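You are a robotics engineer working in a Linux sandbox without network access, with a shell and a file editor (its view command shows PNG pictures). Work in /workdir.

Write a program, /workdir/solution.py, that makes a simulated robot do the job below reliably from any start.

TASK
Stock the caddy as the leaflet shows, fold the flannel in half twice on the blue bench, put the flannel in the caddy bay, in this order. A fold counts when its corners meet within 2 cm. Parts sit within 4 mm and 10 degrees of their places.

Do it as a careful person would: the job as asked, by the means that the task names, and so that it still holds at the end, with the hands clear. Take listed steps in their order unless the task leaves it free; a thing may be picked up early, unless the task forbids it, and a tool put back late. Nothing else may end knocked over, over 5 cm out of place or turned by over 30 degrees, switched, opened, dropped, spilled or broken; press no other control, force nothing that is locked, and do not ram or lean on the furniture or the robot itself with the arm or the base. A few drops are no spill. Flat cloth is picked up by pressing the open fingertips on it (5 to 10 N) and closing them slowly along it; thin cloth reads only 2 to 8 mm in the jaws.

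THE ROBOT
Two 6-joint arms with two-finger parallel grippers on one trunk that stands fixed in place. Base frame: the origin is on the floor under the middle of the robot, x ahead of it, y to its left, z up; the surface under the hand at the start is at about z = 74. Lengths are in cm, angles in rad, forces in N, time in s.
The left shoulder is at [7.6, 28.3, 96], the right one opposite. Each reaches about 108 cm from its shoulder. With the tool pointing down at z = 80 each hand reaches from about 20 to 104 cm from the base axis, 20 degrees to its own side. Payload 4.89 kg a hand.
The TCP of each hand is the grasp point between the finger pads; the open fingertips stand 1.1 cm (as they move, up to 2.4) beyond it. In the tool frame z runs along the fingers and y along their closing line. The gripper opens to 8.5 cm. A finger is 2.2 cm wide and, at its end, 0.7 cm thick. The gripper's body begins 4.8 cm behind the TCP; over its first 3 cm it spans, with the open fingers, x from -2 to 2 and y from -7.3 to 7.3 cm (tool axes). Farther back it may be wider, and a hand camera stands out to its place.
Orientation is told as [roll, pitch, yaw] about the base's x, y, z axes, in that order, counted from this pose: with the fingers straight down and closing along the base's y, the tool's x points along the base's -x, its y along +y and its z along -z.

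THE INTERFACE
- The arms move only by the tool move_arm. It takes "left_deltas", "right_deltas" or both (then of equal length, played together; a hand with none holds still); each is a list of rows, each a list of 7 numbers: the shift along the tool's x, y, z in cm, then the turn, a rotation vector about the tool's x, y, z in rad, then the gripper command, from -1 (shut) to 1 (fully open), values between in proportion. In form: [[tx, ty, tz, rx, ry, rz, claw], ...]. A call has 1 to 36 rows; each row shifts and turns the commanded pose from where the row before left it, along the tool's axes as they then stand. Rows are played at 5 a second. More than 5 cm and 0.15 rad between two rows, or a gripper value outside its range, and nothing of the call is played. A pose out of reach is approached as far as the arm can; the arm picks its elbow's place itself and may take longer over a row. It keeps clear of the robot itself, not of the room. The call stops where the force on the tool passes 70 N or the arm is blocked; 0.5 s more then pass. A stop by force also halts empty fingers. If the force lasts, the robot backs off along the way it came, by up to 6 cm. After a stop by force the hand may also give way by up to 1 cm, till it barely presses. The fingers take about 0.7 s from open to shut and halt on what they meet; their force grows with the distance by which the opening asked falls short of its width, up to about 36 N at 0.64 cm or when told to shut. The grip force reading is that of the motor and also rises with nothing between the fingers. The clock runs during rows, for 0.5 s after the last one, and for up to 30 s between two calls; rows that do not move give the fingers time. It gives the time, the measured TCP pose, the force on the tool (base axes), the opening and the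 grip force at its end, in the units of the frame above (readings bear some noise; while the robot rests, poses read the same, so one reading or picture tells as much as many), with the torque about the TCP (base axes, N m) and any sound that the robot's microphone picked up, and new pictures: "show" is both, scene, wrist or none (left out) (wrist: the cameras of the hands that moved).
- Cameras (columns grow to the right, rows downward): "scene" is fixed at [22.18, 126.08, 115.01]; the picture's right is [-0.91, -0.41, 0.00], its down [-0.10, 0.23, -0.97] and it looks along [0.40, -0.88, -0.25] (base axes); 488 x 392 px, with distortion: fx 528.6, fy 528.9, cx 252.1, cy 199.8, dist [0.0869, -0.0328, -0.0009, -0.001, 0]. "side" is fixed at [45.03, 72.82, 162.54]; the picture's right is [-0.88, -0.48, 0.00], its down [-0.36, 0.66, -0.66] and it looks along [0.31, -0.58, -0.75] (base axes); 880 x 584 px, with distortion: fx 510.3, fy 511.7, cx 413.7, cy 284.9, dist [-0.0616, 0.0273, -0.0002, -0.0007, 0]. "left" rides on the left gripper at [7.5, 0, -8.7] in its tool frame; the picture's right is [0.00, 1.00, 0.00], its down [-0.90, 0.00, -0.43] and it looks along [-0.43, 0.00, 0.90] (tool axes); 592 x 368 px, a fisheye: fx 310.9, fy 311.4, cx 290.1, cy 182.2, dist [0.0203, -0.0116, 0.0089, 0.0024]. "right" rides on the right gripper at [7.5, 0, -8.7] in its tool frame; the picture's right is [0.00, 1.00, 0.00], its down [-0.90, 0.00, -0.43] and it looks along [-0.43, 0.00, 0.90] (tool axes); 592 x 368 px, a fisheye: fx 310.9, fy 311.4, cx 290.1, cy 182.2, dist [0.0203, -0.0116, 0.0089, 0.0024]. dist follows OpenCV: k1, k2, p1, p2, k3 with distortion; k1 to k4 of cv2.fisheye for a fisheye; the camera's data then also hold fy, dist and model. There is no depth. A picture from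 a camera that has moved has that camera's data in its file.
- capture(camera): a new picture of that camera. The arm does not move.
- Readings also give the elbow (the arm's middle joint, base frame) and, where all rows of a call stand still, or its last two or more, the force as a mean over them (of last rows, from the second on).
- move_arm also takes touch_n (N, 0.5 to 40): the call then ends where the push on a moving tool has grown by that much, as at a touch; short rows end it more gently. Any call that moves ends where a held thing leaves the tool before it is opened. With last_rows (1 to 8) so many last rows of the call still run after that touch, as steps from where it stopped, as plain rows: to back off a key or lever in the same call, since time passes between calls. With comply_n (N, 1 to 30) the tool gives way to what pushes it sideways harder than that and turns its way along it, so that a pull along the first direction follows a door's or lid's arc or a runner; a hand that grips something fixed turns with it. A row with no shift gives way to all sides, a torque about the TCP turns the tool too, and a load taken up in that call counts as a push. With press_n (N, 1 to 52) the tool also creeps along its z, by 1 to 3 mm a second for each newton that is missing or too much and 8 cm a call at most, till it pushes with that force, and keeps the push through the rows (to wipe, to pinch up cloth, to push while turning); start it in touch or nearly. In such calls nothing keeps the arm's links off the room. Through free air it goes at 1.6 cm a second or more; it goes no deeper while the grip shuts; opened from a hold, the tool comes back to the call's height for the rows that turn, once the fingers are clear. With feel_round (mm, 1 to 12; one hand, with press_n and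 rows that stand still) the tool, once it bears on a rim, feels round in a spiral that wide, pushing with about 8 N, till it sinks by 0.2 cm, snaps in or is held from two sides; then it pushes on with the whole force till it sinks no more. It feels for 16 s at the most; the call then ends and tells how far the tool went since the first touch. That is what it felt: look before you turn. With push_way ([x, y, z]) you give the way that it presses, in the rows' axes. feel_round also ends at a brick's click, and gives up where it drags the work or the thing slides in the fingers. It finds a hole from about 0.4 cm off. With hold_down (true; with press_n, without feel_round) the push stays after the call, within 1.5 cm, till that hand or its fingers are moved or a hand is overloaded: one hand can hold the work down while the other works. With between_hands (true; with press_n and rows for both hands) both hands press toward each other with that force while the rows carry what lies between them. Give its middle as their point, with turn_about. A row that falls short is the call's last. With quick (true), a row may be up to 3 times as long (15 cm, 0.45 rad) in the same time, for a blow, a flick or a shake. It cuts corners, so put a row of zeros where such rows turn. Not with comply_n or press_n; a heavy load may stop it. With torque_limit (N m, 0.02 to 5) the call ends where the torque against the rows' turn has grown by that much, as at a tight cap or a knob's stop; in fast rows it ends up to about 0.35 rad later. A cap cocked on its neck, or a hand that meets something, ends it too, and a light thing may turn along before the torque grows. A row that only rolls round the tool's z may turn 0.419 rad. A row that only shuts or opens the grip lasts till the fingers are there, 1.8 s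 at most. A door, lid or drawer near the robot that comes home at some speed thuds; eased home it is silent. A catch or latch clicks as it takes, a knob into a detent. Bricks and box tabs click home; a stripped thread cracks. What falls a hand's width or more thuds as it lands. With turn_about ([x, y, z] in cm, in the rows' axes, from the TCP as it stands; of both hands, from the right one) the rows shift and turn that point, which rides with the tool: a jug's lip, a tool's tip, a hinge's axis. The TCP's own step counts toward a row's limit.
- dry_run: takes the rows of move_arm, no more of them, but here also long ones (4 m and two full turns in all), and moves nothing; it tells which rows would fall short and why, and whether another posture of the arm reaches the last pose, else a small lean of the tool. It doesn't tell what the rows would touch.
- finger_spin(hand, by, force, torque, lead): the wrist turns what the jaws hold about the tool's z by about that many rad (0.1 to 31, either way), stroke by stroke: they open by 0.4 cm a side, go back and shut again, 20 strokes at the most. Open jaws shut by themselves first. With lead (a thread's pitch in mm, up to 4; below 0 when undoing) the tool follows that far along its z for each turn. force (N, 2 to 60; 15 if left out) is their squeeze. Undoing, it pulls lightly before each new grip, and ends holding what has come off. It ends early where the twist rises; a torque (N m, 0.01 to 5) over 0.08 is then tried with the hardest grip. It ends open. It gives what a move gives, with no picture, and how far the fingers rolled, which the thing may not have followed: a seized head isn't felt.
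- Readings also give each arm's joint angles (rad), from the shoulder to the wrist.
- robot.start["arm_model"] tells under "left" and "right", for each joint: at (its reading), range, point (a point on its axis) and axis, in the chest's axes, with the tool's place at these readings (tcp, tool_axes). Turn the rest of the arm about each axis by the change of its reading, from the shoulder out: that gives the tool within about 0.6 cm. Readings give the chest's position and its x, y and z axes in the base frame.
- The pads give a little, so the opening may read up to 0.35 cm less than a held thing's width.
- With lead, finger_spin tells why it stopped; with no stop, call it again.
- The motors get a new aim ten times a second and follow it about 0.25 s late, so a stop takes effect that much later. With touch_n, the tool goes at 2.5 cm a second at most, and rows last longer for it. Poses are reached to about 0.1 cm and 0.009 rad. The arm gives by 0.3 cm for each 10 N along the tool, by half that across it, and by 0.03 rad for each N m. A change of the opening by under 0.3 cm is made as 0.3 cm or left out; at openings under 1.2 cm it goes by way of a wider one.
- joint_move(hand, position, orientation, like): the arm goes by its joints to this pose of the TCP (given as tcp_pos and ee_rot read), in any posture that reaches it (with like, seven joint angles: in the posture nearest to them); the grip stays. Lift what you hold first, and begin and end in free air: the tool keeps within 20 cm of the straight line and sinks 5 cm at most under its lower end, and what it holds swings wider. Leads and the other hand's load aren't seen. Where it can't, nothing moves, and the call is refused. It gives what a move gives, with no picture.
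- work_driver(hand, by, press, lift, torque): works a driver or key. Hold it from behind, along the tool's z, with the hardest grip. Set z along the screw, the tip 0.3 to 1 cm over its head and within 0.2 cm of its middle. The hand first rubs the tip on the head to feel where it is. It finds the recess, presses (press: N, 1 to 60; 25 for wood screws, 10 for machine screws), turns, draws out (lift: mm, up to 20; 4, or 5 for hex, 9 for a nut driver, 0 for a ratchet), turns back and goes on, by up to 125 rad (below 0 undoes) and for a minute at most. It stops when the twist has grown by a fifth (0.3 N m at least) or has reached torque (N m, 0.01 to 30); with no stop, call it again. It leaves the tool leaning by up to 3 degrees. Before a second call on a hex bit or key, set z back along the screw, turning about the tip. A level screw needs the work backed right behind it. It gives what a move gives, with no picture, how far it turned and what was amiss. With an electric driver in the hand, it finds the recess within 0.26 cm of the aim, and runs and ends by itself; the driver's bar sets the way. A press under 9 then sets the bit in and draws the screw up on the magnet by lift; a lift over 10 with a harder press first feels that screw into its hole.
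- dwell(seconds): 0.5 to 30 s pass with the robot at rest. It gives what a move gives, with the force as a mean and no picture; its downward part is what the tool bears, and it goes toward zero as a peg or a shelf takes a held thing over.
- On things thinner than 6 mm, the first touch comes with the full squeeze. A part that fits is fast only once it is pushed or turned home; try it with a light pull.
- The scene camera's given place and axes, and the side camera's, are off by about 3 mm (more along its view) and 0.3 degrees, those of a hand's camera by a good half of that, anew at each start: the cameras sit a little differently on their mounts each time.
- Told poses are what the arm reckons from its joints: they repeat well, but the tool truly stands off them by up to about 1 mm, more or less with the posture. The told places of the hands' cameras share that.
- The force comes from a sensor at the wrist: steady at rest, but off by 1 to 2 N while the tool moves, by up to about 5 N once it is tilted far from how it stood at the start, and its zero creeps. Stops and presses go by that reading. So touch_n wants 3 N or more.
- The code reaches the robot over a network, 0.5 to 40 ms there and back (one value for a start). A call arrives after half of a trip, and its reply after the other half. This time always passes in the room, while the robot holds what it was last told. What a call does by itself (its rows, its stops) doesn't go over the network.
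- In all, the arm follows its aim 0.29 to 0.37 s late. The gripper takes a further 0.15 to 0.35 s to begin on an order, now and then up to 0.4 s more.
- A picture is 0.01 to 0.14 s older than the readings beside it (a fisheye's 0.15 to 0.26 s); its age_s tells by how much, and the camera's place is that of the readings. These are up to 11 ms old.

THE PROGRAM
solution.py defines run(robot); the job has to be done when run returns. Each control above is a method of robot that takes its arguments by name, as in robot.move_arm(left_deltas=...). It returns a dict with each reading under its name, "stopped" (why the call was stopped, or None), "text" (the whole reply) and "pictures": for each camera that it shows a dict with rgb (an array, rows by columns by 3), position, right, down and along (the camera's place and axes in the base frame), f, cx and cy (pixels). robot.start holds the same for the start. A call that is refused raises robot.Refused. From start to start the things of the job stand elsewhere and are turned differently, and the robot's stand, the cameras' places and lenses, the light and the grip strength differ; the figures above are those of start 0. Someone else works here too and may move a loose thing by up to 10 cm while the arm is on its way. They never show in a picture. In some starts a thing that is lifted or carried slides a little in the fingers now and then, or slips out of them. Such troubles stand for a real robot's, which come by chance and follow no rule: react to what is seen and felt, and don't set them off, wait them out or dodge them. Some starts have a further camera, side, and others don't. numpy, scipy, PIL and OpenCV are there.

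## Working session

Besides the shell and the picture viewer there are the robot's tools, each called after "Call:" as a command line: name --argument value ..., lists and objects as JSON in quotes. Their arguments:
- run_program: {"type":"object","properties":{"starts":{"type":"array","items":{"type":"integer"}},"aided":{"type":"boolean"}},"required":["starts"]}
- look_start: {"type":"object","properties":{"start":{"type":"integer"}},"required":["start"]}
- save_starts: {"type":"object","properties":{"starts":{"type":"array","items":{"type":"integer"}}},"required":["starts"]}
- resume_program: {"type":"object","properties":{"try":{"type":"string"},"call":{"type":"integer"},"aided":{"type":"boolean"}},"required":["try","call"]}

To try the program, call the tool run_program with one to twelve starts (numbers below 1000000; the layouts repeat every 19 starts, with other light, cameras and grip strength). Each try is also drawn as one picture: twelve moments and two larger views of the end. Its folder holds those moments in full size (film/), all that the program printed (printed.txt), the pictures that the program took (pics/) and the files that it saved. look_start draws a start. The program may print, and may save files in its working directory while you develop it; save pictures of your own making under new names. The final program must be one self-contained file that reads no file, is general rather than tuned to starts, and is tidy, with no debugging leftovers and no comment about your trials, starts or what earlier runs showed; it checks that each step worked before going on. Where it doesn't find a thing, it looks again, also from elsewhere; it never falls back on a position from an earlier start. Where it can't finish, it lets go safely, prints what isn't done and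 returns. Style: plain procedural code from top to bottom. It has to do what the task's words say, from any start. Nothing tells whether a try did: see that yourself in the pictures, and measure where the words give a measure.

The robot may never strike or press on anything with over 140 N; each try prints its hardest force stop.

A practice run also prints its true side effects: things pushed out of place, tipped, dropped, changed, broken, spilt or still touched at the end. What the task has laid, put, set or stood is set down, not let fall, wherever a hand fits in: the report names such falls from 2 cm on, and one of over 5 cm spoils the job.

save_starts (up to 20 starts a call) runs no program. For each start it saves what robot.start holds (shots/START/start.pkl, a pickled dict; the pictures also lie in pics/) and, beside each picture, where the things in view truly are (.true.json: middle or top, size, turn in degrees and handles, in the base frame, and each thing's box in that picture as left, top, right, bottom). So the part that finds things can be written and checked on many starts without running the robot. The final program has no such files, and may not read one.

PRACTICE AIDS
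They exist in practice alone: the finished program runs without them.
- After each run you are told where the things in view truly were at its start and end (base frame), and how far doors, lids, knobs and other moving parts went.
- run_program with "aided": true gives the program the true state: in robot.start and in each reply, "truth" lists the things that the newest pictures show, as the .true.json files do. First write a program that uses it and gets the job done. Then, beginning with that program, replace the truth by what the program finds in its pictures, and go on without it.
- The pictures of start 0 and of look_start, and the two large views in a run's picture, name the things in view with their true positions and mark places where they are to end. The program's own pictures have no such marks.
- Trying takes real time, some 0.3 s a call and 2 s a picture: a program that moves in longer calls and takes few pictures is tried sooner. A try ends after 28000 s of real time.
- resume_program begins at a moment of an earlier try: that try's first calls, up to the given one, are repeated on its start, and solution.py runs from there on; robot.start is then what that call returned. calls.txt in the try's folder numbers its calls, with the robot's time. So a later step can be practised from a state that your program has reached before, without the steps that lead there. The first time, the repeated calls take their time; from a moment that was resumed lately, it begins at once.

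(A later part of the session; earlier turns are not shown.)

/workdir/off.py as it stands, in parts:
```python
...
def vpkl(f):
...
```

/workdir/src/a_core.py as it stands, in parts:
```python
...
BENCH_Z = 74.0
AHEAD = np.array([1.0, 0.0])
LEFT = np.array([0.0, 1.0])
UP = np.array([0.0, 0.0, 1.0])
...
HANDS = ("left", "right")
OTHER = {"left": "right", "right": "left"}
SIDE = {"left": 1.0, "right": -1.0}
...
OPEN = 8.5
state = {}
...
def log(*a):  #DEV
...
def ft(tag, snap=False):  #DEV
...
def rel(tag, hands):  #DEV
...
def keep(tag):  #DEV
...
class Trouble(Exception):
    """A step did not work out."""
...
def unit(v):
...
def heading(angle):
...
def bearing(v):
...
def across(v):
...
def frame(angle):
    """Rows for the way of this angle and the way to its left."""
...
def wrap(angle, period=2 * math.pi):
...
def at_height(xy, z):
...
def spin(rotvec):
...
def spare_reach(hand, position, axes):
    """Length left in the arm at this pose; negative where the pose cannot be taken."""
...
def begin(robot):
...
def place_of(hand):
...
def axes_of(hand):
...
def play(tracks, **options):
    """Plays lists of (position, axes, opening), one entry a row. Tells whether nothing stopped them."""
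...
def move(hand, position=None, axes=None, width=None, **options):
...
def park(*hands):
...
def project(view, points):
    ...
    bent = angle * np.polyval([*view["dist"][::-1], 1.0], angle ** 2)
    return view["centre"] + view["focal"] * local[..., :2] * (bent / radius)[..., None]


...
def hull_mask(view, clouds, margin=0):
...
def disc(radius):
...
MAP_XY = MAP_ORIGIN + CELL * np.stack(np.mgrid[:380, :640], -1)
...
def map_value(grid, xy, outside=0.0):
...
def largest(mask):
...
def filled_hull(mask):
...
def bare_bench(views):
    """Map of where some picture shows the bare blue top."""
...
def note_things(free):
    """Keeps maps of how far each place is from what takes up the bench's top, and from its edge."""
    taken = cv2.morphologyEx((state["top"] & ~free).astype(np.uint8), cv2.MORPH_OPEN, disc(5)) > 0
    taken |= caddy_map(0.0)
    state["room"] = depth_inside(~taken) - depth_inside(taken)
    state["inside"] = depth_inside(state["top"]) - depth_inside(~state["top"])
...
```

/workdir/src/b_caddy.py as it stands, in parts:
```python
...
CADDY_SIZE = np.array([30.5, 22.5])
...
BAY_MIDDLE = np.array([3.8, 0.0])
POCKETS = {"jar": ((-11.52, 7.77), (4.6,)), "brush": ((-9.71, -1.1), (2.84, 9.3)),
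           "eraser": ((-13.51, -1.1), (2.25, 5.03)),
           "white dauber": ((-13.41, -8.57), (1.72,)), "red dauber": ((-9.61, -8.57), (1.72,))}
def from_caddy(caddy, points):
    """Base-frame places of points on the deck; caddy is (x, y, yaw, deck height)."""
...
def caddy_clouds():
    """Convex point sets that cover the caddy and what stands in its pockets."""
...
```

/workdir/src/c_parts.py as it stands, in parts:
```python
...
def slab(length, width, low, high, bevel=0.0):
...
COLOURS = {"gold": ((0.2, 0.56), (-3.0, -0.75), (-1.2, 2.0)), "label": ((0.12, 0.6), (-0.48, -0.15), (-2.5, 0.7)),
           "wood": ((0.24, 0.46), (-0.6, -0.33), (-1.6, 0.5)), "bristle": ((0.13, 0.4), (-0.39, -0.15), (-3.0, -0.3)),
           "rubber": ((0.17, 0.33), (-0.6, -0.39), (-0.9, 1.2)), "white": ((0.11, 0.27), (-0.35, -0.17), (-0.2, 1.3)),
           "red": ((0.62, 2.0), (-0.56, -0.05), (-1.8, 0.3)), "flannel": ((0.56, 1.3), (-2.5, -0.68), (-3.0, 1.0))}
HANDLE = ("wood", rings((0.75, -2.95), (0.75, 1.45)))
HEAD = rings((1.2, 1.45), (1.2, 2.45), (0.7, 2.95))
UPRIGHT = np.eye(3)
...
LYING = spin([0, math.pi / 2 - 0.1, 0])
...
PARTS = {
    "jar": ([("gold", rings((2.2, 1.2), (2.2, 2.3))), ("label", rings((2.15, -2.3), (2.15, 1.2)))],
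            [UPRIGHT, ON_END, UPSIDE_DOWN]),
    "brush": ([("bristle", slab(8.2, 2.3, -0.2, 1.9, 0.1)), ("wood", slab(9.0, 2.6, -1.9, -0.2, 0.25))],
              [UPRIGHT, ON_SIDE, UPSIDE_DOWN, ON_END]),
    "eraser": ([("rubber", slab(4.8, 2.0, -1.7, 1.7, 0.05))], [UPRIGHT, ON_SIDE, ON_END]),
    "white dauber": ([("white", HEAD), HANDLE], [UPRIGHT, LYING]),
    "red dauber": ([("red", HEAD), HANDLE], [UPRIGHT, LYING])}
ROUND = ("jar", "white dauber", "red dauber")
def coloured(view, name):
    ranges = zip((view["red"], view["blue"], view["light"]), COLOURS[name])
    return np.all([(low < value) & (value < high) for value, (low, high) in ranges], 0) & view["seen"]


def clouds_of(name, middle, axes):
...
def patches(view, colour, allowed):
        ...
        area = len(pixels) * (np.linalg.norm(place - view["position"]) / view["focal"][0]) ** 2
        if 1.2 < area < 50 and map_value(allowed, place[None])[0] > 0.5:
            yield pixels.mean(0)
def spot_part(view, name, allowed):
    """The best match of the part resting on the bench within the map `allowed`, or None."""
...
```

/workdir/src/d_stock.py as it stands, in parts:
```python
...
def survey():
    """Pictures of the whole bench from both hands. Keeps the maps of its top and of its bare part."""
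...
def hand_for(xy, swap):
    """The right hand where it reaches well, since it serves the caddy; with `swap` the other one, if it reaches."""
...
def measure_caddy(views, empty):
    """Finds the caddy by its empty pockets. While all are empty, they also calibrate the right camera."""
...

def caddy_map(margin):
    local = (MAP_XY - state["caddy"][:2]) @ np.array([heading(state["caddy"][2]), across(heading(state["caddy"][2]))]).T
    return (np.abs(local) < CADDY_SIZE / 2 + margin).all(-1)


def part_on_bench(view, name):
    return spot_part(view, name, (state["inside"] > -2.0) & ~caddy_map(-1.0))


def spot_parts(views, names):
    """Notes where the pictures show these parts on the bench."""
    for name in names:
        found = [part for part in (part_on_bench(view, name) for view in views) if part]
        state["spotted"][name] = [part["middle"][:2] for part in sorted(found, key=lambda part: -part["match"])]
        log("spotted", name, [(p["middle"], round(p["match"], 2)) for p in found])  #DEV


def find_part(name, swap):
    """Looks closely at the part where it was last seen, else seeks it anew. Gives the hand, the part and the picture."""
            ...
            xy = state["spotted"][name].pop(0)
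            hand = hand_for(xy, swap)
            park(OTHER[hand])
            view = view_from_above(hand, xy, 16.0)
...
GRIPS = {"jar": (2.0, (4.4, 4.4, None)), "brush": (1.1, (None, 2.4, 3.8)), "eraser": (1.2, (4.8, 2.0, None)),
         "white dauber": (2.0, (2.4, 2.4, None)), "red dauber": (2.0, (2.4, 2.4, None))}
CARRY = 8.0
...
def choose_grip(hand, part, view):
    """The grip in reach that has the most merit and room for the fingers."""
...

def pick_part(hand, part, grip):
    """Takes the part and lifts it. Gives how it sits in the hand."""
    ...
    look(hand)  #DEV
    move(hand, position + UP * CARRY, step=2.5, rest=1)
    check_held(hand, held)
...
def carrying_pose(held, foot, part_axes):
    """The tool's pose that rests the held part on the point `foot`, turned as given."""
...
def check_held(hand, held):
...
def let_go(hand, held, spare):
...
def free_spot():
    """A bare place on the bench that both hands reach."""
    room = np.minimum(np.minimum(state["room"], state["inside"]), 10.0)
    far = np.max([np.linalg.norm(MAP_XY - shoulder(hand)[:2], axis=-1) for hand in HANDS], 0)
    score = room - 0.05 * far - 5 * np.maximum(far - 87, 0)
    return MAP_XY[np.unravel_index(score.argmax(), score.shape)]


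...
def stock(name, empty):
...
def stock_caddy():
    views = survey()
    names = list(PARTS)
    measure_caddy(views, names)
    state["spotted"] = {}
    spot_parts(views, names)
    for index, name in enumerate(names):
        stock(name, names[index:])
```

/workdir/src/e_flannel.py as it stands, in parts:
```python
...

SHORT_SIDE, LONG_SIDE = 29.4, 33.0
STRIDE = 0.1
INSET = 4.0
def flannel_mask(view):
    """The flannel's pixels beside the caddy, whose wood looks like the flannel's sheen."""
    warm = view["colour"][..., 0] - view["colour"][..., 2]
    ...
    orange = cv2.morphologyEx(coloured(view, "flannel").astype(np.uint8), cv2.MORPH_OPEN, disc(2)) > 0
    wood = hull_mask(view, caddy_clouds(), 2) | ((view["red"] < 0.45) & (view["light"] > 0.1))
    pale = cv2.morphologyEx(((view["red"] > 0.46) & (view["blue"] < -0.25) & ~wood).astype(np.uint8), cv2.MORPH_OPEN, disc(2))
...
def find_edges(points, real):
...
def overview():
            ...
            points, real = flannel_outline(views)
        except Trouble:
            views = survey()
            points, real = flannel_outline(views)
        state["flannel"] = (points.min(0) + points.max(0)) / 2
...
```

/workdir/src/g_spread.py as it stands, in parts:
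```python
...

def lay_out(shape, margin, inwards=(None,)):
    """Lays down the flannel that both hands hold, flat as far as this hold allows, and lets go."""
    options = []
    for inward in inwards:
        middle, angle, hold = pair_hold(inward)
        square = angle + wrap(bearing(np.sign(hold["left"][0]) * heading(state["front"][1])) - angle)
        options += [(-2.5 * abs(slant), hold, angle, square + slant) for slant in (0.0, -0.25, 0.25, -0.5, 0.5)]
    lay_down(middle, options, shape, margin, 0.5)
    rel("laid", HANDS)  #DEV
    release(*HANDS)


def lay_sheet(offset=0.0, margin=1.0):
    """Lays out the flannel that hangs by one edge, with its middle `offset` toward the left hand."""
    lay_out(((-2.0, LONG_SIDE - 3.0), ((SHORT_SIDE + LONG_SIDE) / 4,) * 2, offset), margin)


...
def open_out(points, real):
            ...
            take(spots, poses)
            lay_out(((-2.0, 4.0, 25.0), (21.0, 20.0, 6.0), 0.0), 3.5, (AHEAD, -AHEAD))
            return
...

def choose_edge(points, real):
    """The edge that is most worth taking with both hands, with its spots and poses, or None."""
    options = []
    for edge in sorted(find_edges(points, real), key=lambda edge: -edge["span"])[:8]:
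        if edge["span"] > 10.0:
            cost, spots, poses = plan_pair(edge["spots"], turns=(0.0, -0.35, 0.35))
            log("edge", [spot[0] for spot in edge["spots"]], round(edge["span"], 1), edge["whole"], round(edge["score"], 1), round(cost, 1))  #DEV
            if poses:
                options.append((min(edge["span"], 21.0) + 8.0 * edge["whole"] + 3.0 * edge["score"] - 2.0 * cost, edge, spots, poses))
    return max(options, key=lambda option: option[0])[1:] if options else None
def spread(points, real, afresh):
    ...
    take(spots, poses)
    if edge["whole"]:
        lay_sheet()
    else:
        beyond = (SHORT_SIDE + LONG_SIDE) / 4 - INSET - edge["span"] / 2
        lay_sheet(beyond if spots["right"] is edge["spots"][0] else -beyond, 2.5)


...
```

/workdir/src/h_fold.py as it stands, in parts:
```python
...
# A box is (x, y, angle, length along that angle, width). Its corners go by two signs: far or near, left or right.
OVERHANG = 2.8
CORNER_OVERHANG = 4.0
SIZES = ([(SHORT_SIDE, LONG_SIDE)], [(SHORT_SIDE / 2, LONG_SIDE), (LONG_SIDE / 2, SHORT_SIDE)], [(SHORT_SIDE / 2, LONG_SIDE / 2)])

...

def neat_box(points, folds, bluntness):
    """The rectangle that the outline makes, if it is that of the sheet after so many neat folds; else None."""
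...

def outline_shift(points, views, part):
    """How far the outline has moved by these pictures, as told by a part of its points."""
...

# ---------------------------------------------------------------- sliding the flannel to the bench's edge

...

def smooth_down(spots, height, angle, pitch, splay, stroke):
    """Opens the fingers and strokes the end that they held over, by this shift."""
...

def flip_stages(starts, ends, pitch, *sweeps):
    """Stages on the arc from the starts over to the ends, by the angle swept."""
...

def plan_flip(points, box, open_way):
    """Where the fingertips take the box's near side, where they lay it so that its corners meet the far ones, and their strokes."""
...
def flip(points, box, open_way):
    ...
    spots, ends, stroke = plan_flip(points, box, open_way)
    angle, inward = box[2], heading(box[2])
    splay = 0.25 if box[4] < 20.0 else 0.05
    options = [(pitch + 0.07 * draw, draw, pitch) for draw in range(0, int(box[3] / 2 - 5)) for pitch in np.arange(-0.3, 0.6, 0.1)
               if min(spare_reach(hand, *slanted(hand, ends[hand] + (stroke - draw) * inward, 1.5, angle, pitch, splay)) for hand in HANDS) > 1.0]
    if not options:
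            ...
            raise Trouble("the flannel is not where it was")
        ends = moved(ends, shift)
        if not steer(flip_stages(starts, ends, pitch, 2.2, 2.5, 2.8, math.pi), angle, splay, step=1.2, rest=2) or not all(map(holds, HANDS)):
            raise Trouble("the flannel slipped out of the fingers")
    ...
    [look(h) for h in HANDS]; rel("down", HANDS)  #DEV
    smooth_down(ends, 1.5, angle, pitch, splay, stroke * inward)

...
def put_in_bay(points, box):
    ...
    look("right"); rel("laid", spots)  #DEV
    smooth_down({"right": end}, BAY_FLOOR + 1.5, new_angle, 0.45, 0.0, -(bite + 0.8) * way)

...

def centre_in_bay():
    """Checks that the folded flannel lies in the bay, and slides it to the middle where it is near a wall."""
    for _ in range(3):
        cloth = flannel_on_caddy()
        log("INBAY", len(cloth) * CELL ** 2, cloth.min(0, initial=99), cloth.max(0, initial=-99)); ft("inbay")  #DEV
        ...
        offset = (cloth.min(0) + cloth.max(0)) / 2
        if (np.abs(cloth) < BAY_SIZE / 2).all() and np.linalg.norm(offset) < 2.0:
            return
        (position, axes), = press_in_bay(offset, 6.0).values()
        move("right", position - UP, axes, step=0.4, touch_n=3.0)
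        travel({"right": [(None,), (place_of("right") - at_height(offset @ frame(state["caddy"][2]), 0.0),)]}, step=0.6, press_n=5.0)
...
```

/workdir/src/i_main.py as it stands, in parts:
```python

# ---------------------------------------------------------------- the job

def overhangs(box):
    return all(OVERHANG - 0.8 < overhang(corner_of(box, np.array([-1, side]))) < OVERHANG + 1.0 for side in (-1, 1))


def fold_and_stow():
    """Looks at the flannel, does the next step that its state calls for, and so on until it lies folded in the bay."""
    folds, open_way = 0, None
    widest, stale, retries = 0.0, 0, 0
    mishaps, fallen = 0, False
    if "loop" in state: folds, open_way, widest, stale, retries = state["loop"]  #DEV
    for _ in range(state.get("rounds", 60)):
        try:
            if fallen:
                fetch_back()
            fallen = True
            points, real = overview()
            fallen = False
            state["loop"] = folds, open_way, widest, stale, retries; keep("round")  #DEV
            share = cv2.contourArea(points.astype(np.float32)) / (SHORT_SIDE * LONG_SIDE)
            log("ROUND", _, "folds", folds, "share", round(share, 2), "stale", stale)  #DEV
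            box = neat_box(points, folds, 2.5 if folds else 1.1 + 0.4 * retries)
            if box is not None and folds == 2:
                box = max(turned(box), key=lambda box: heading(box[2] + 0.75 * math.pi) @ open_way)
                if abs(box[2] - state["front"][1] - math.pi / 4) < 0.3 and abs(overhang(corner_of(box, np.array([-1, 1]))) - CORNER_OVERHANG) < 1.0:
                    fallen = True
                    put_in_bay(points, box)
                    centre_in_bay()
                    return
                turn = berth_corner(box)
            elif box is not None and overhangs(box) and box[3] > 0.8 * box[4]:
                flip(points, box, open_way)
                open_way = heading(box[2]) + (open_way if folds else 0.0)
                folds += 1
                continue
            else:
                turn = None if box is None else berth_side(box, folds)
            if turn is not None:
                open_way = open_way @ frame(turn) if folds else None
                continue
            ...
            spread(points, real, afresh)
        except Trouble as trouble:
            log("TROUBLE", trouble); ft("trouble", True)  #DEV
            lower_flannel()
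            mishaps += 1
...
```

```bash
cd /workdir; python3 - <<'E'
import re
def sub(f,a,b,n=1):
    s=open(f).read(); assert s.count(a)>=1,(f,a); open(f,'w').write(s.replace(a,b) if n==0 else s.replace(a,b,n))
A,B,C,D,E,F,G,H,I=['src/'+x for x in 'a_core.py b_caddy.py c_parts.py d_stock.py e_flannel.py f_handle.py g_spread.py h_fold.py i_main.py'.split()]
# ---- parts
sub(C,'''"red": ((0.62, 2.0), (-0.56, -0.05), (-1.8, 0.3)), "flannel": ((0.56, 1.3), (-2.5, -0.68), (-3.0, 1.0))}''',
'''"red": ((0.62, 2.0), (-0.56, -0.05), (-1.8, 0.3)), "flannel": ((0.56, 1.3), (-2.5, -0.68), (-3.0, 1.0)),
           "pine": ((0.26, 0.5), (-0.68, -0.35), (-3.0, 1.0))}''')
sub(C,'''    "red dauber": ([("red", HEAD), HANDLE], [UPRIGHT, LYING])}''','''    "red dauber": ([("red", HEAD), HANDLE], [UPRIGHT, LYING]),
    "block": ([("pine", slab(9.5, 4.5, -1.0, 1.0, 0.05))], [UPRIGHT])}''')
sub(C,'''    ranges = zip((view["red"], view["blue"], view["light"]), COLOURS[name])
    return np.all([(low < value) & (value < high) for value, (low, high) in ranges], 0) & view["seen"]
''','''    """The pixels of this colour, and the overexposed ones that adjoin them."""
    ranges = zip((view["red"], view["blue"], view["light"]), COLOURS[name])
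    mask = np.all([(low < value) & (value < high) for value, (low, high) in ranges], 0)
    cores = cv2.morphologyEx(mask.astype(np.uint8), cv2.MORPH_OPEN, disc(2))
    return (mask | ndimage.binary_dilation(cores, iterations=25, mask=view["rgb"][..., 0] > 235)) & view["seen"]
''')
sub(C,'if 1.2 < area < 50 and','if 1.2 < area < 80 and')
# ---- stocking
sub(D,'''def caddy_map(margin):
    local = (MAP_XY - state["caddy"][:2]) @ np.array([heading(state["caddy"][2]), across(heading(state["caddy"][2]))]).T
    return (np.abs(local) < CADDY_SIZE / 2 + margin).all(-1)


def part_on_bench(view, name):
    return spot_part(view, name, (state["inside"] > -2.0) & ~caddy_map(-1.0))
''','''def caddy_map(margin):
    return (np.abs((MAP_XY - state["caddy"][:2]) @ frame(state["caddy"][2]).T) < CADDY_SIZE / 2 + margin).all(-1)


def block_map():
    if "block" not in state:
        return np.zeros(MAP_XY.shape[:2], bool)
    return (np.abs((MAP_XY - state["block"]["middle"][:2]) @ frame(state["block"]["yaw"]).T) < (4.9, 2.4)).all(-1)


def part_on_bench(view, name):
    """The part as this picture shows it on the bench, or None. Neither the block nor a drawing on the leaflet may pass for it."""
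    allowed = (state["inside"] > -2.0) & ~caddy_map(-1.0) & (state["room"] > -3.0)
    return spot_part(view, name, allowed if name == "block" else allowed & ~block_map())
''')
sub(A,'    taken |= caddy_map(0.0)\n','    taken |= caddy_map(0.0) | block_map()\n')
sub(D,'            hand = hand_for(xy, swap)\n','            hand = "left" if name == "block" else hand_for(xy, swap)\n')
sub(D,'def find_part(name, swap):','def find_part(name, swap=False):')
sub(D,'"white dauber": (2.0, (2.4, 2.4, None)), "red dauber": (2.0, (2.4, 2.4, None))}','"white dauber": (2.0, (2.4, 2.4, None)), "red dauber": (2.0, (2.4, 2.4, None)), "block": (1.4, (None, 4.5, None))}')
sub(D,'def pick_part(hand, part, grip):','def pick_part(hand, part, grip, lift=CARRY):')
sub(D,'move(hand, position + UP * CARRY, step=2.5, rest=1)','move(hand, position + UP * lift, step=2.5, rest=1)')
sub(D,'''    room = np.minimum(np.minimum(state["room"], state["inside"]), 10.0)
''','''    room = np.minimum(np.minimum(state["room"], state["inside"]), 10.0)
    for places in state["spotted"].values():
        for xy in places[:2]:
            room = np.minimum(room, np.linalg.norm(MAP_XY - xy, axis=-1) - 1.5)
''')
sub(D,'''    names = list(PARTS)
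    measure_caddy(views, names)
    state["spotted"] = {}
    spot_parts(views, names)
    for index, name in enumerate(names):
        stock(name, names[index:])
''','''    names = list(POCKETS)
    measure_caddy(views, names)
    state["spotted"] = {}
    spot_parts(views, ["block"])
    state["block"] = find_part("block")[1]
    spot_parts(views, names)
    for index, name in enumerate(names):
        stock(name, names[index:])
        del state["spotted"][name]


def shift_block(xy, yaw):
    """Carries the daubers' block just clear of the bench to this place, and looks whether it stands there."""
    for _ in range(6):
        hand, block, view = find_part("block")
        state["block"], turn = block, wrap(yaw - block["yaw"], math.pi)
        log("BLOCK", block["middle"], round(block["yaw"], 2), "goal", xy, round(yaw, 2))  #DEV
        if np.linalg.norm(block["middle"][:2] - xy) < 1.0 and abs(turn) < 0.1:
            return
        try:
            held = pick_part(hand, block, choose_grip(hand, block, view), 0.6)
            position, axes = carrying_pose(held, at_height(xy, BENCH_Z), spin(turn * UP) @ block["axes"])
            move(hand, position + 0.6 * UP, axes, step=2.0, rest=1)
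            check_held(hand, held)
            move(hand, position - 0.6 * UP, step=0.25, touch_n=3.0)
            let_go(hand, held, 2.0)
            state["spotted"]["block"] = [xy]
        except Trouble as trouble:
            log("TROUBLE", trouble)  #DEV
            move(hand, width=OPEN, rest=3)
    raise Trouble("the block is not in its place")


def clear_block():
    """Makes room for the flannel: shifts the block to the left as far as the way is free."""
    survey()
    note_things(state["bare"])
    places = state["block"]["middle"][:2] + np.arange(27.0)[:, None] * LEFT
    ahead = places + 10.0 * LEFT
    free = np.minimum(map_value(state["room"], ahead), map_value(state["inside"], ahead)) > 4.0
    shift_block(places[max(np.cumprod(free).sum() - 1, 0)] + 4.0 * free[0] * LEFT, state["block"]["yaw"])
''')
sub(D,'        except Trouble as trouble:\n            log("TROUBLE", trouble)  #DEV\n            move(hand, width=OPEN','        except Trouble:\n            log("TROUBLE block")  #DEV\n            move(hand, width=OPEN')
# ---- flannel
sub(E,'SHORT_SIDE, LONG_SIDE = 29.4, 33.0','SHORT_SIDE, LONG_SIDE = 29.1, 33.1')
sub(E,'''    wood = hull_mask(view, caddy_clouds(), 2) |''','''    block = clouds_of("block", state["block"]["middle"], state["block"]["axes"])
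    wood = hull_mask(view, caddy_clouds() + block, 2) |''')
sub(E,"beside the caddy, whose wood","beside the caddy and the block, whose wood")
sub(G,'''def lay_out(shape, margin, inwards=(None,)):
    """Lays down the flannel that both hands hold, flat as far as this hold allows, and lets go."""
    options = []
    for inward in inwards:
        middle, angle, hold = pair_hold(inward)
        square = angle + wrap(bearing(np.sign(hold["left"][0]) * heading(state["front"][1])) - angle)
        options += [(-2.5 * abs(slant), hold, angle, square + slant) for slant in (0.0, -0.25, 0.25, -0.5, 0.5)]
    lay_down(middle, options, shape, margin, 0.5)
    rel("laid", HANDS)  #DEV
    release(*HANDS)


def lay_sheet(offset=0.0, margin=1.0):
    """Lays out the flannel that hangs by one edge, with its middle `offset` toward the left hand."""
    lay_out(((-2.0, LONG_SIDE - 3.0), ((SHORT_SIDE + LONG_SIDE) / 4,) * 2, offset), margin)
''','''def lay_out(shape, tilt, inward=None):
    """Lays down the flannel that both hands hold, flat as far as this hold allows, and lets go."""
    middle, angle, hold = pair_hold(inward)
    square = angle + wrap(bearing(np.sign(hold["left"][0]) * heading(state["front"][1])) - angle)
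    lay_down(middle, [(-2.5 * abs(slant), hold, angle, square + slant) for slant in (0.0, -0.25, 0.25, -0.5, 0.5)], shape, 5.0, tilt)
    state["held line"] = [tip_of(hand)[:2] for hand in HANDS]
    rel("laid", HANDS)  #DEV
    release(*HANDS)


def lay_sheet(offset=0.0):
    """Lays out the flannel that hangs by one edge, with its middle `offset` toward the left hand."""
    lay_out(((-2.0, LONG_SIDE - 2.0), (LONG_SIDE / 2,) * 2, offset), 0.5)
''')
sub(G,'lay_out(((-2.0, 4.0, 25.0), (21.0, 20.0, 6.0), 0.0), 3.5, (AHEAD, -AHEAD))','lay_out(((-2.0, 4.0, 26.0), (21.0, 20.0, 6.0), 0.0), 0.05, -AHEAD)')
sub(G,'''def choose_edge(points, real):
    """The edge that is most worth taking with both hands, with its spots and poses, or None."""
    options = []
    for edge in sorted(find_edges(points, real), key=lambda edge: -edge["span"])[:8]:
        if edge["span"] > 10.0:
''','''def was_held(edge):
    """Whether this is the line by which the flannel was last laid out."""
    if "held line" not in state:
        return False
    first, second = state["held line"]
    return all(abs((xy - first) @ across(unit(second - first))) < 4.0 for xy, _ in edge["spots"])


def choose_edge(points, real):
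    """The edge that is most worth taking with both hands, with its spots and poses, or None."""
    options = []
    for edge in sorted(find_edges(points, real), key=lambda edge: -edge["span"])[:8]:
        if edge["span"] > 10.0 and not was_held(edge):
''')
sub(G,'options.append((min(edge["span"], 21.0) + 8.0 * edge["whole"] + 3.0 * edge["score"] - 2.0 * cost, edge, spots, poses))',
 'merit = min(edge["span"], 21.0) + 8.0 * edge["whole"] + 3.0 * edge["score"] + spots["left"][1] @ AHEAD\n                options.append((merit - 2.0 * cost, edge, spots, poses))')
sub(G,'''    if edge["whole"]:
        lay_sheet()
    else:
        beyond = (SHORT_SIDE + LONG_SIDE) / 4 - INSET - edge["span"] / 2
        lay_sheet(beyond if spots["right"] is edge["spots"][0] else -beyond, 2.5)
''','''    beyond = 0.0 if edge["whole"] else (SHORT_SIDE + LONG_SIDE) / 4 - INSET - edge["span"] / 2
    lay_sheet(beyond if spots["right"] is edge["spots"][0] else -beyond)
''')
s=open(H).read()
a=s.index('def neat_box'); b=s.index('def outline_shift')
s=s[:a]+'''def neat_box(points, folds, slack):
    """The rectangle that the outline makes, if it is that of the sheet after so many neat folds; else None.

    A side that overhangs the bench droops, so it is reckoned from the far side.
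    """
    middle, sizes, degrees = cv2.minAreaRect(points.astype(np.float32))
    fit = least_squares(lambda box: (np.abs((points - box[:2]) @ frame(box[2]).T) - box[3:] / 2).max(1),
                        [*middle, math.radians(degrees), *sizes], loss="cauchy", f_scale=0.3)
    box = turned(fit.x)[0]
    droops = all(overhang(corner_of(box, signs)) > -0.5 for signs in CORNERS[:2])
    ragged = np.percentile(np.abs(fit.fun), 90)
    log("BOX", folds, box, "ragged %.2f" % ragged, np.array([tip_at(points, box, signs)[1] for signs in CORNERS]), droops)  #DEV
    for length, width in (size for pair in SIZES[folds] for size in (pair, pair[::-1])):
        excess = box[3:] - (length, width)
        if ragged < 1.5 and excess.max() < slack and excess[0] > -1.4 - 2.5 * droops and excess[1] > -1.4:
            return np.r_[box[:2] + excess[0] / 2 * heading(box[2]), box[2], length, box[4]] if droops and length > 20.0 else box
    return None


def free_corners(points, box, open_way):
    """The box's corners that are the sheet's own and lie on the bench, as (place, way inward, how blunt)."""
    return [(corner_of(box, signs), -unit(signs) @ frame(box[2]), tip_at(points, box, signs)[1]) for signs in CORNERS
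            if signs @ frame(box[2]) @ open_way >= 0.7 * open_way @ open_way and overhang(corner_of(box, signs)) < -0.8]


'''+s[b:]
s=s.replace('OVERHANG = 2.8\nCORNER_OVERHANG = 4.0\n','CORNERS = np.array([[-1, 1], [-1, -1], [1, 1], [1, -1]])\nOVERHANG = 2.8\nCORNER_OVERHANG = 3.8\n')
a=s.index('# ---------------------------------------------------------------- sliding')
s=s[:a]+'''# ---------------------------------------------------------------- smoothing the flannel's corners

def iron(spots, poses, width):
    """Holds the cloth down with one fingertip and draws the other out over the corner, till the hands stand at these poses."""
    starts = {hand: (position + at_height(width / 2 * spots[hand][1], 0.0), axes) for hand, (position, axes) in poses.items()}
    if len(poses) == 1:
        park(*(OTHER[hand] for hand in poses))
    come_over(starts, 0.0, 3.0)
    for hand, (position, axes) in starts.items():
        move(hand, position - 0.6 * UP, axes, step=0.4, touch_n=3.0)
    hs = {h: round(place_of(h)[2] - poses[h][0][2], 2) for h in poses}; log("IRON", {h: spots[h][0] for h in spots}, round(width, 1), hs)  #DEV
    play({hand: [(place_of(hand) - at_height(opened / 2 * spots[hand][1], 0.0), axes_of(hand), opened)
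                 for opened in (0.0, 0.0, *np.linspace(0.4, width, int(width / 0.35)), width, width)] for hand in poses}, press_n=5.0)
    ft("ironing", True)  #DEV
    withdraw(*poses)
    ft("ironed", True)  #DEV


def iron_corners(corners):
    """Smooths out these (place, way inward, how blunt) with both hands at once where they can, else one by one."""
    for pair in (corners[:2], corners[2:]) if corners else ():
        width = np.clip(2.0 * max([blunt for *_, blunt in pair], default=0.0) + 1.5, 3.8, 8.0)
        pair = [(xy + (LIP + 0.1) * inward, inward) for xy, inward, _ in pair]
        _, spots, poses = plan_pair(pair, width, 0, (0.0, -0.2, 0.2)) if len(pair) == 2 else (None, None, None)
        if poses:
            iron(spots, poses, width)
            continue
        for spot in pair:
            _, poses = min((plan_pinch({hand: spot}, {hand: 0.0}, width, 0, (0.0, -0.2, 0.2)) for hand in HANDS), key=lambda plan: plan[0])
            if poses:
                iron(dict.fromkeys(poses, spot), poses, width)


'''+s[a:]
a=s.index('def smooth_down'); b=s.index('def flip_stages')
s=s[:a]+'''def smooth_down(spots, height, angle, pitch, splay, stroke, width):
    """Opens the fingers to this width, and with one of them strokes the end that they held over, in an arc that ends at this shift."""
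    way, level = unit(stroke), math.copysign(0.12, stroke @ heading(angle))
    level = max(pitch, level, key=lambda pitch: pitch / level)
    steer([(spots, height, pitch, 1.2)] * 3 + [(moved(spots, (width / 2 - 0.6) * way), height + 0.9, pitch, width)] * 3, angle, splay, step=1.0)
    rel("opened", spots)  #DEV
    steer([(moved(spots, width / 2 * way + share * stroke), height + rise, level, None) for share, rise in ((0.35, 0.9), (0.7, 0.4), (1.0, -0.2))],
          angle, splay, step=0.6)
    rel("stroked", spots)  #DEV
    withdraw(*spots)


'''+s[b:]
a=s.index('def plan_flip'); b=s.index('    angle, inward = box[2], heading(box[2])')
s=s[:a]+'''def plan_flip(box):
    """Where the fingertips take the box's near side, where they lay it so that its corners meet the far ones, and how deep they bite."""
    axes = frame(box[2])
    loop = 1.2 if box[4] > 20.0 else 2.0
    spots, ends, bites = {}, {}, []
    for hand in HANDS:
        near = corner_of(box, np.array([-1, SIDE[hand]])) - SIDE[hand] * FACE_INSET * axes[1]
        spots[hand] = edge_spot(near, box[2])
        bites.append((spots[hand] - near) @ axes[0])
        ends[hand] = near + (box[3] - bites[-1] - loop) * axes[0]
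    log("bites", np.array(bites), "spots", *spots.values(), "ends", *ends.values())  #DEV
    return spots, ends, max(bites)


def flip(points, box):
    """Takes the overhanging side by its faces and lays it over onto the far side.

    Where the far side is hard to reach, the hands first draw the flannel nearer.
    """
    spots, ends, bite = plan_flip(box)
'''+s[b:]
s=s.replace('''    options = [(pitch + 0.07 * draw, draw, pitch) for draw in range(0, int(box[3] / 2 - 5)) for pitch in np.arange(-0.3, 0.6, 0.1)
               if min(spare_reach(hand, *slanted(hand, ends[hand] + (stroke - draw) * inward, 1.5, angle, pitch, splay)) for hand in HANDS) > 1.0]''',
'''    options = [(pitch + 2.0 * max(pitch - 0.1, 0.0) + 0.07 * draw, draw, pitch)
               for draw in range(0, int(box[3] / 2 - 5)) for pitch in np.arange(-0.3, 0.6, 0.1)
               if min(spare_reach(hand, *slanted(hand, ends[hand] + (bite + 1.0 - draw) * inward, 1.5, angle, pitch, splay)) for hand in HANDS) > 1.0]''')
s=s.replace('        ends = moved(ends, shift)\n','        ends = moved(ends, shift - np.clip(shift, -0.3, 0.3))\n')
s=s.replace('smooth_down(ends, 1.5, angle, pitch, splay, stroke * inward)','smooth_down(ends, 1.5, angle, pitch, splay, (bite + 0.2) * inward, 3.4)')
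s=s.replace('new_angle, 0.45, 0.0, -(bite + 0.8) * way)','new_angle, 0.45, 0.0, -(bite - 0.5) * way, 2.0)')
s=s.replace('''def centre_in_bay():
    """Checks that the folded flannel lies in the bay, and slides it to the middle where it is near a wall."""
    for _ in range(3):
''','''def iron_in_bay(cloth):
    """Smooths the open corner, which points toward the near left, if the bay's walls leave room for the finger."""
    axes = frame(state["caddy"][2])
    signs = np.sign(axes @ (LEFT - AHEAD))
    corner = np.percentile(cloth * signs, 98, axis=0) + 0.3
    if (corner < BAY_SIZE / 2 - 1.4).all():
        inward = -unit(signs) @ axes
        spots = {"right": (from_caddy(state["caddy"], BAY_MIDDLE + corner * signs)[:2] + (LIP + 0.3) * inward, inward)}
        for _, (position, tool) in pinch_choices("right", spots["right"][0] + (1.8 - LIP) * inward, inward, 0.0, (0.0,), 0.0)[:1]:
            iron(spots, {"right": (position + BAY_FLOOR * UP, tool)}, 3.6)


def centre_in_bay():
    """Checks that the folded flannel lies in the bay, slides it to the middle where it is near a wall, and smooths it."""
    for _ in range(4):
''')
s=s.replace('''        if (np.abs(cloth) < BAY_SIZE / 2).all() and np.linalg.norm(offset) < 2.0:
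            return
''','''        if (np.abs(cloth) < BAY_SIZE / 2).all() and np.linalg.norm(offset) < 2.0:
            iron_in_bay(cloth)
            return
''')
open(H,'w').write(s)
open(I,'w').write('''

# ---------------------------------------------------------------- the job

def overhangs(box):
    return all(OVERHANG - 1.1 < overhang(corner_of(box, signs)) < OVERHANG + 0.8 for signs in CORNERS[:2])


def fold_and_stow():
    """Looks at the flannel, does the next step that its state calls for, and so on until it lies folded in the bay."""
    folds, ironed, open_way = 0, 0, np.zeros(2)
    widest, stale, retries = 0.0, 0, 0
    mishaps, fallen = 0, False
    if "loop" in state: folds, ironed, open_way, widest, stale, retries = state["loop"]  #DEV
    for _ in range(state.get("rounds", 60)):
        try:
            if fallen:
                fetch_back()
            fallen = True
            points, real = overview()
            fallen = False
            state["loop"] = folds, ironed, open_way, widest, stale, retries; keep("round")  #DEV
            share = cv2.contourArea(points.astype(np.float32)) / (SHORT_SIDE * LONG_SIDE)
            log("ROUND", _, "folds", folds, "share", round(share, 2), "stale", stale)  #DEV
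            box = neat_box(points, folds, 1.6 if ironed else 1.0)
            corners = [] if box is None else free_corners(points, box, open_way)
            blunt = [corner for corner in corners if corner[2] > 1.0 + 0.3 * retries]
            if ironed < 2 and (blunt if ironed else corners) and max(corner[2] for corner in corners) < 3.3:
                ironed += 1
                iron_corners(corners if ironed == 1 else blunt)
                continue
            if box is None or (blunt and folds == 0):
                turn = None
            elif folds == 2:
                box = max(turned(box), key=lambda box: heading(box[2] + 0.75 * math.pi) @ open_way)
                if abs(box[2] - state["front"][1] - math.pi / 4) < 0.3 and abs(overhang(corner_of(box, CORNERS[0])) - CORNER_OVERHANG) < 1.0:
                    fallen = True
                    put_in_bay(points, box)
                    centre_in_bay()
                    return
                turn = berth_corner(box)
            elif overhangs(box) and box[3] > 0.8 * box[4]:
                flip(points, box)
                folds, ironed, open_way = folds + 1, 0, open_way + heading(box[2])
                continue
            else:
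                turn = berth_side(box, folds)
            if turn is not None:
                open_way = open_way @ frame(turn)
                continue
            stale = 0 if share > widest + 0.06 else stale + 1
            afresh = folds > 0 or share < 0.35 or stale > 2
            widest = 0.0 if afresh else max(widest, share)
            retries += share > 0.9
            folds, ironed, open_way = 0, 0, np.zeros(2)
            spread(points, real, afresh)
        except Trouble as trouble:
            log("TROUBLE", trouble); ft("trouble", True)  #DEV
            lower_flannel()
            mishaps += 1
            if mishaps > 20:
                raise
    raise Trouble("the flannel is not folded")


def run(robot):
    begin(robot)
    undone = ["stock the caddy", "fold the flannel and put it in the bay"]
    try:
        stock_caddy()
        undone.pop(0)
        home = state["block"]
        undone.append("put the daubers' block back")
        clear_block()
        find_flannel()
        find_front()
        fold_and_stow()
        undone.pop(0)
        shift_block(home["middle"][:2], home["yaw"])
    except (Trouble, robot.Refused) as trouble:
        print(f"Stopped: {trouble}. Not done: {'; '.join(undone)}.")
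        log("GAVEUP", trouble)  #DEV
    park(*HANDS)
    ft("END", True)  #DEV
''')
s=open('off.py').read()
s=s.replace("    return v\ndef bgr","    k=(t if isinstance(t,dict) else {x['name']:x for x in t})['dauber block']; k=v['T'].get('dauber block',k); yw=math.radians(k['yaw']); state['block']=dict(middle=np.array(k['centre']),yaw=yw,axes=spin(yw*UP))\n    return v\ndef bgr")
open('off.py','w').write(s)
E
cat > t25.py <<'E'
from off import *
import off,time
for st in (32,33,34,35,36,37,38,39,40,41,45,48):
    vs=[vpkl(f'runs/038_start{st}/v{n:04d}.pkl') for n in (2,3,5,6)]
    T={}
    for v in vs: T.update(v['T'])
    blk=state.pop('block')
    state['bare']=bare_bench(vs); state['top']=filled_hull(largest(state['bare'])); note_things(state['bare'])
    out=[]
    for name,tn in (('block','dauber block'),('jar','cream jar'),('brush','welt brush'),('eraser','suede eraser'),('white dauber',)*2,('red dauber',)*2):
        f=[p for p in (part_on_bench(v,name) for v in vs) if p]; f.sort(key=lambda p:-p['match'])
        c=np.array(T[tn]['centre'][:2])
        out.append(name[:3]+' '+' '.join(('%.2f'%p['match'])+('' if np.linalg.norm(p['middle'][:2]-c)<2 else 'x') for p in f))
        state['block']=blk
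    print(st,' | '.join(out),flush=True)
E
python3 t25.py
```

```text
32 blo 0.83 0.82 0.66 0.64 | jar 0.70 0.69 0.59 0.20x | bru 0.63 0.60 0.44 0.41 | era 0.64 0.60 0.57 | whi 0.70 0.66 0.63 0.63 | red 0.71 0.70 0.68 0.65
33 blo 0.88 0.83 0.68 0.67 | jar 0.68 0.65 0.49 0.45x | bru 0.65 0.60 0.57 0.57 | era 0.64 0.63 0.43 0.29 | whi 0.74 0.34 0.29 | red 0.61 0.60 0.53 0.32x
34 blo 0.82 0.64 0.40x 0.04x | jar 0.67 0.62 0.15x | bru 0.56 0.50x 0.45 | era 0.62 0.58 0.46 | whi 0.76 0.63 0.44x | red 0.74 0.70 0.69 0.60
35 blo 0.84 0.73 0.71 0.04x | jar 0.78 0.76 0.75 0.75 | bru 0.57 0.49 0.44 | era 0.70 0.61 0.55 0.52 | whi 0.78 0.71 0.65 0.57 | red 0.73 0.43 0.26
36 blo 0.84 0.70 0.68 | jar 0.68 0.64 0.42x 0.23x | bru 0.58 0.50 0.36 0.11x | era 0.76 0.45 0.43 | whi 0.79 0.72 0.55 0.37 | red 0.60 0.53 0.47
37 blo 0.84 0.71 0.68 0.03x | jar 0.66 0.28x 0.26 0.19x | bru 0.54 0.51 0.46 0.37x | era 0.65 0.53 0.42 0.32x | whi 0.79 0.78 0.72 0.62 | red 0.58 0.58 0.49 0.42
38 blo 0.85 0.82 0.73 0.72 | jar 0.69 0.66 0.40 0.30x | bru 0.60 0.58 0.50 0.48 | era 0.70 0.70 0.57 0.55 | whi 0.73 0.57 | red 0.65 0.65 0.62 0.60
39 blo 0.83 0.71 0.71 0.01x | jar 0.62 0.36x 0.23x 0.19x | bru 0.57 0.46 0.35 | era 0.68 0.66 0.58 0.58 | whi 0.77 0.44 0.36 | red 0.77 0.72 0.67 0.60
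40 blo 0.86 0.73 0.43x 0.04x | jar 0.75 0.70 0.52 0.30x | bru 0.53 0.41 0.29 0.26x | era 0.71 0.70 0.59 0.53 | whi 0.78 0.31 0.24 | red 0.70 0.59 0.45 0.31
41 blo 0.88 0.85 0.73 0.70 | jar 0.84 0.76 0.70 0.59 | bru 0.60 0.58 0.46 0.41 | era 0.64 0.46 | whi 0.69 0.56 0.50 | red 0.76 0.72 0.62 0.49
45 blo 0.85 0.82 0.71 0.71 | jar 0.74 0.73 0.58 0.55 | bru 0.59 0.57 0.45 0.44 | era 0.37 0.33 0.30 0.21 | whi 0.73 0.55 0.49 | red 0.75 0.69 0.62 0.57
48 blo 0.84 0.82 0.71 0.70 | jar 0.75 0.75 0.63 0.58 | bru 0.61 0.58 0.55 0.47 | era 0.71 0.71 0.68 0.50 | whi 0.67 0.55 0.42 0.42 | red 0.58 0.49 0.35
```

```bash
cd /workdir; ls; wc -l src/*.py; cat b.sh; cat dev/m4.py; cat build.py
```

```text
all.py
an.py
an2.py
an3.py
b.sh
build.py
dev
devcam.py
g.sh
lg.sh
mont.py
off.py
ov.py
pics
runs
shots
show.py
solution.py
src
src_old1
src_old2
src_old3
src_old4
src_old5
src_old6
src_old7
start0
sv.py
t1.py
t10.py
t11.py
t12.py
t13.py
t14.py
t15.py
t16.py
t17.py
t2.py
t20.py
t21.py
t22.py
t23.py
t24.py
t25.py
t3.py
t4.py
t5.py
t6.py
t7.py
t8.py
t9.py
truth.py
v
   403 src/a_core.py
   108 src/b_caddy.py
   156 src/c_parts.py
   408 src/d_stock.py
   206 src/e_flannel.py
   249 src/f_handle.py
   150 src/g_spread.py
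   409 src/h_fold.py
    84 src/i_main.py
  2173 total
#!/bin/bash
cd /workdir; cat "$@" > dev/_x.py; python3 build.py dev/_x.py
import traceback
real_run = run
def run(robot):
    state["rounds"] = 16
    try:
        real_run(robot)
    except Exception:
        log("CRASH", traceback.format_exc())
import sys,glob
def build(extra=None,final=False):
    t=''.join(open(f).read() for f in sorted(glob.glob('/workdir/src/*.py')))
    if extra: t+='\n\n'+open(extra).read()
    if final: t=''.join(l for l in t.splitlines(True) if '#DEV' not in l)
    return t
if __name__=='__main__':
    a=sys.argv[1] if len(sys.argv)>1 else None
    t=build(None if a in(None,'final') else a,a=='final'); compile(t,'solution.py','exec'); open('/workdir/solution.py','w').write(t)
```

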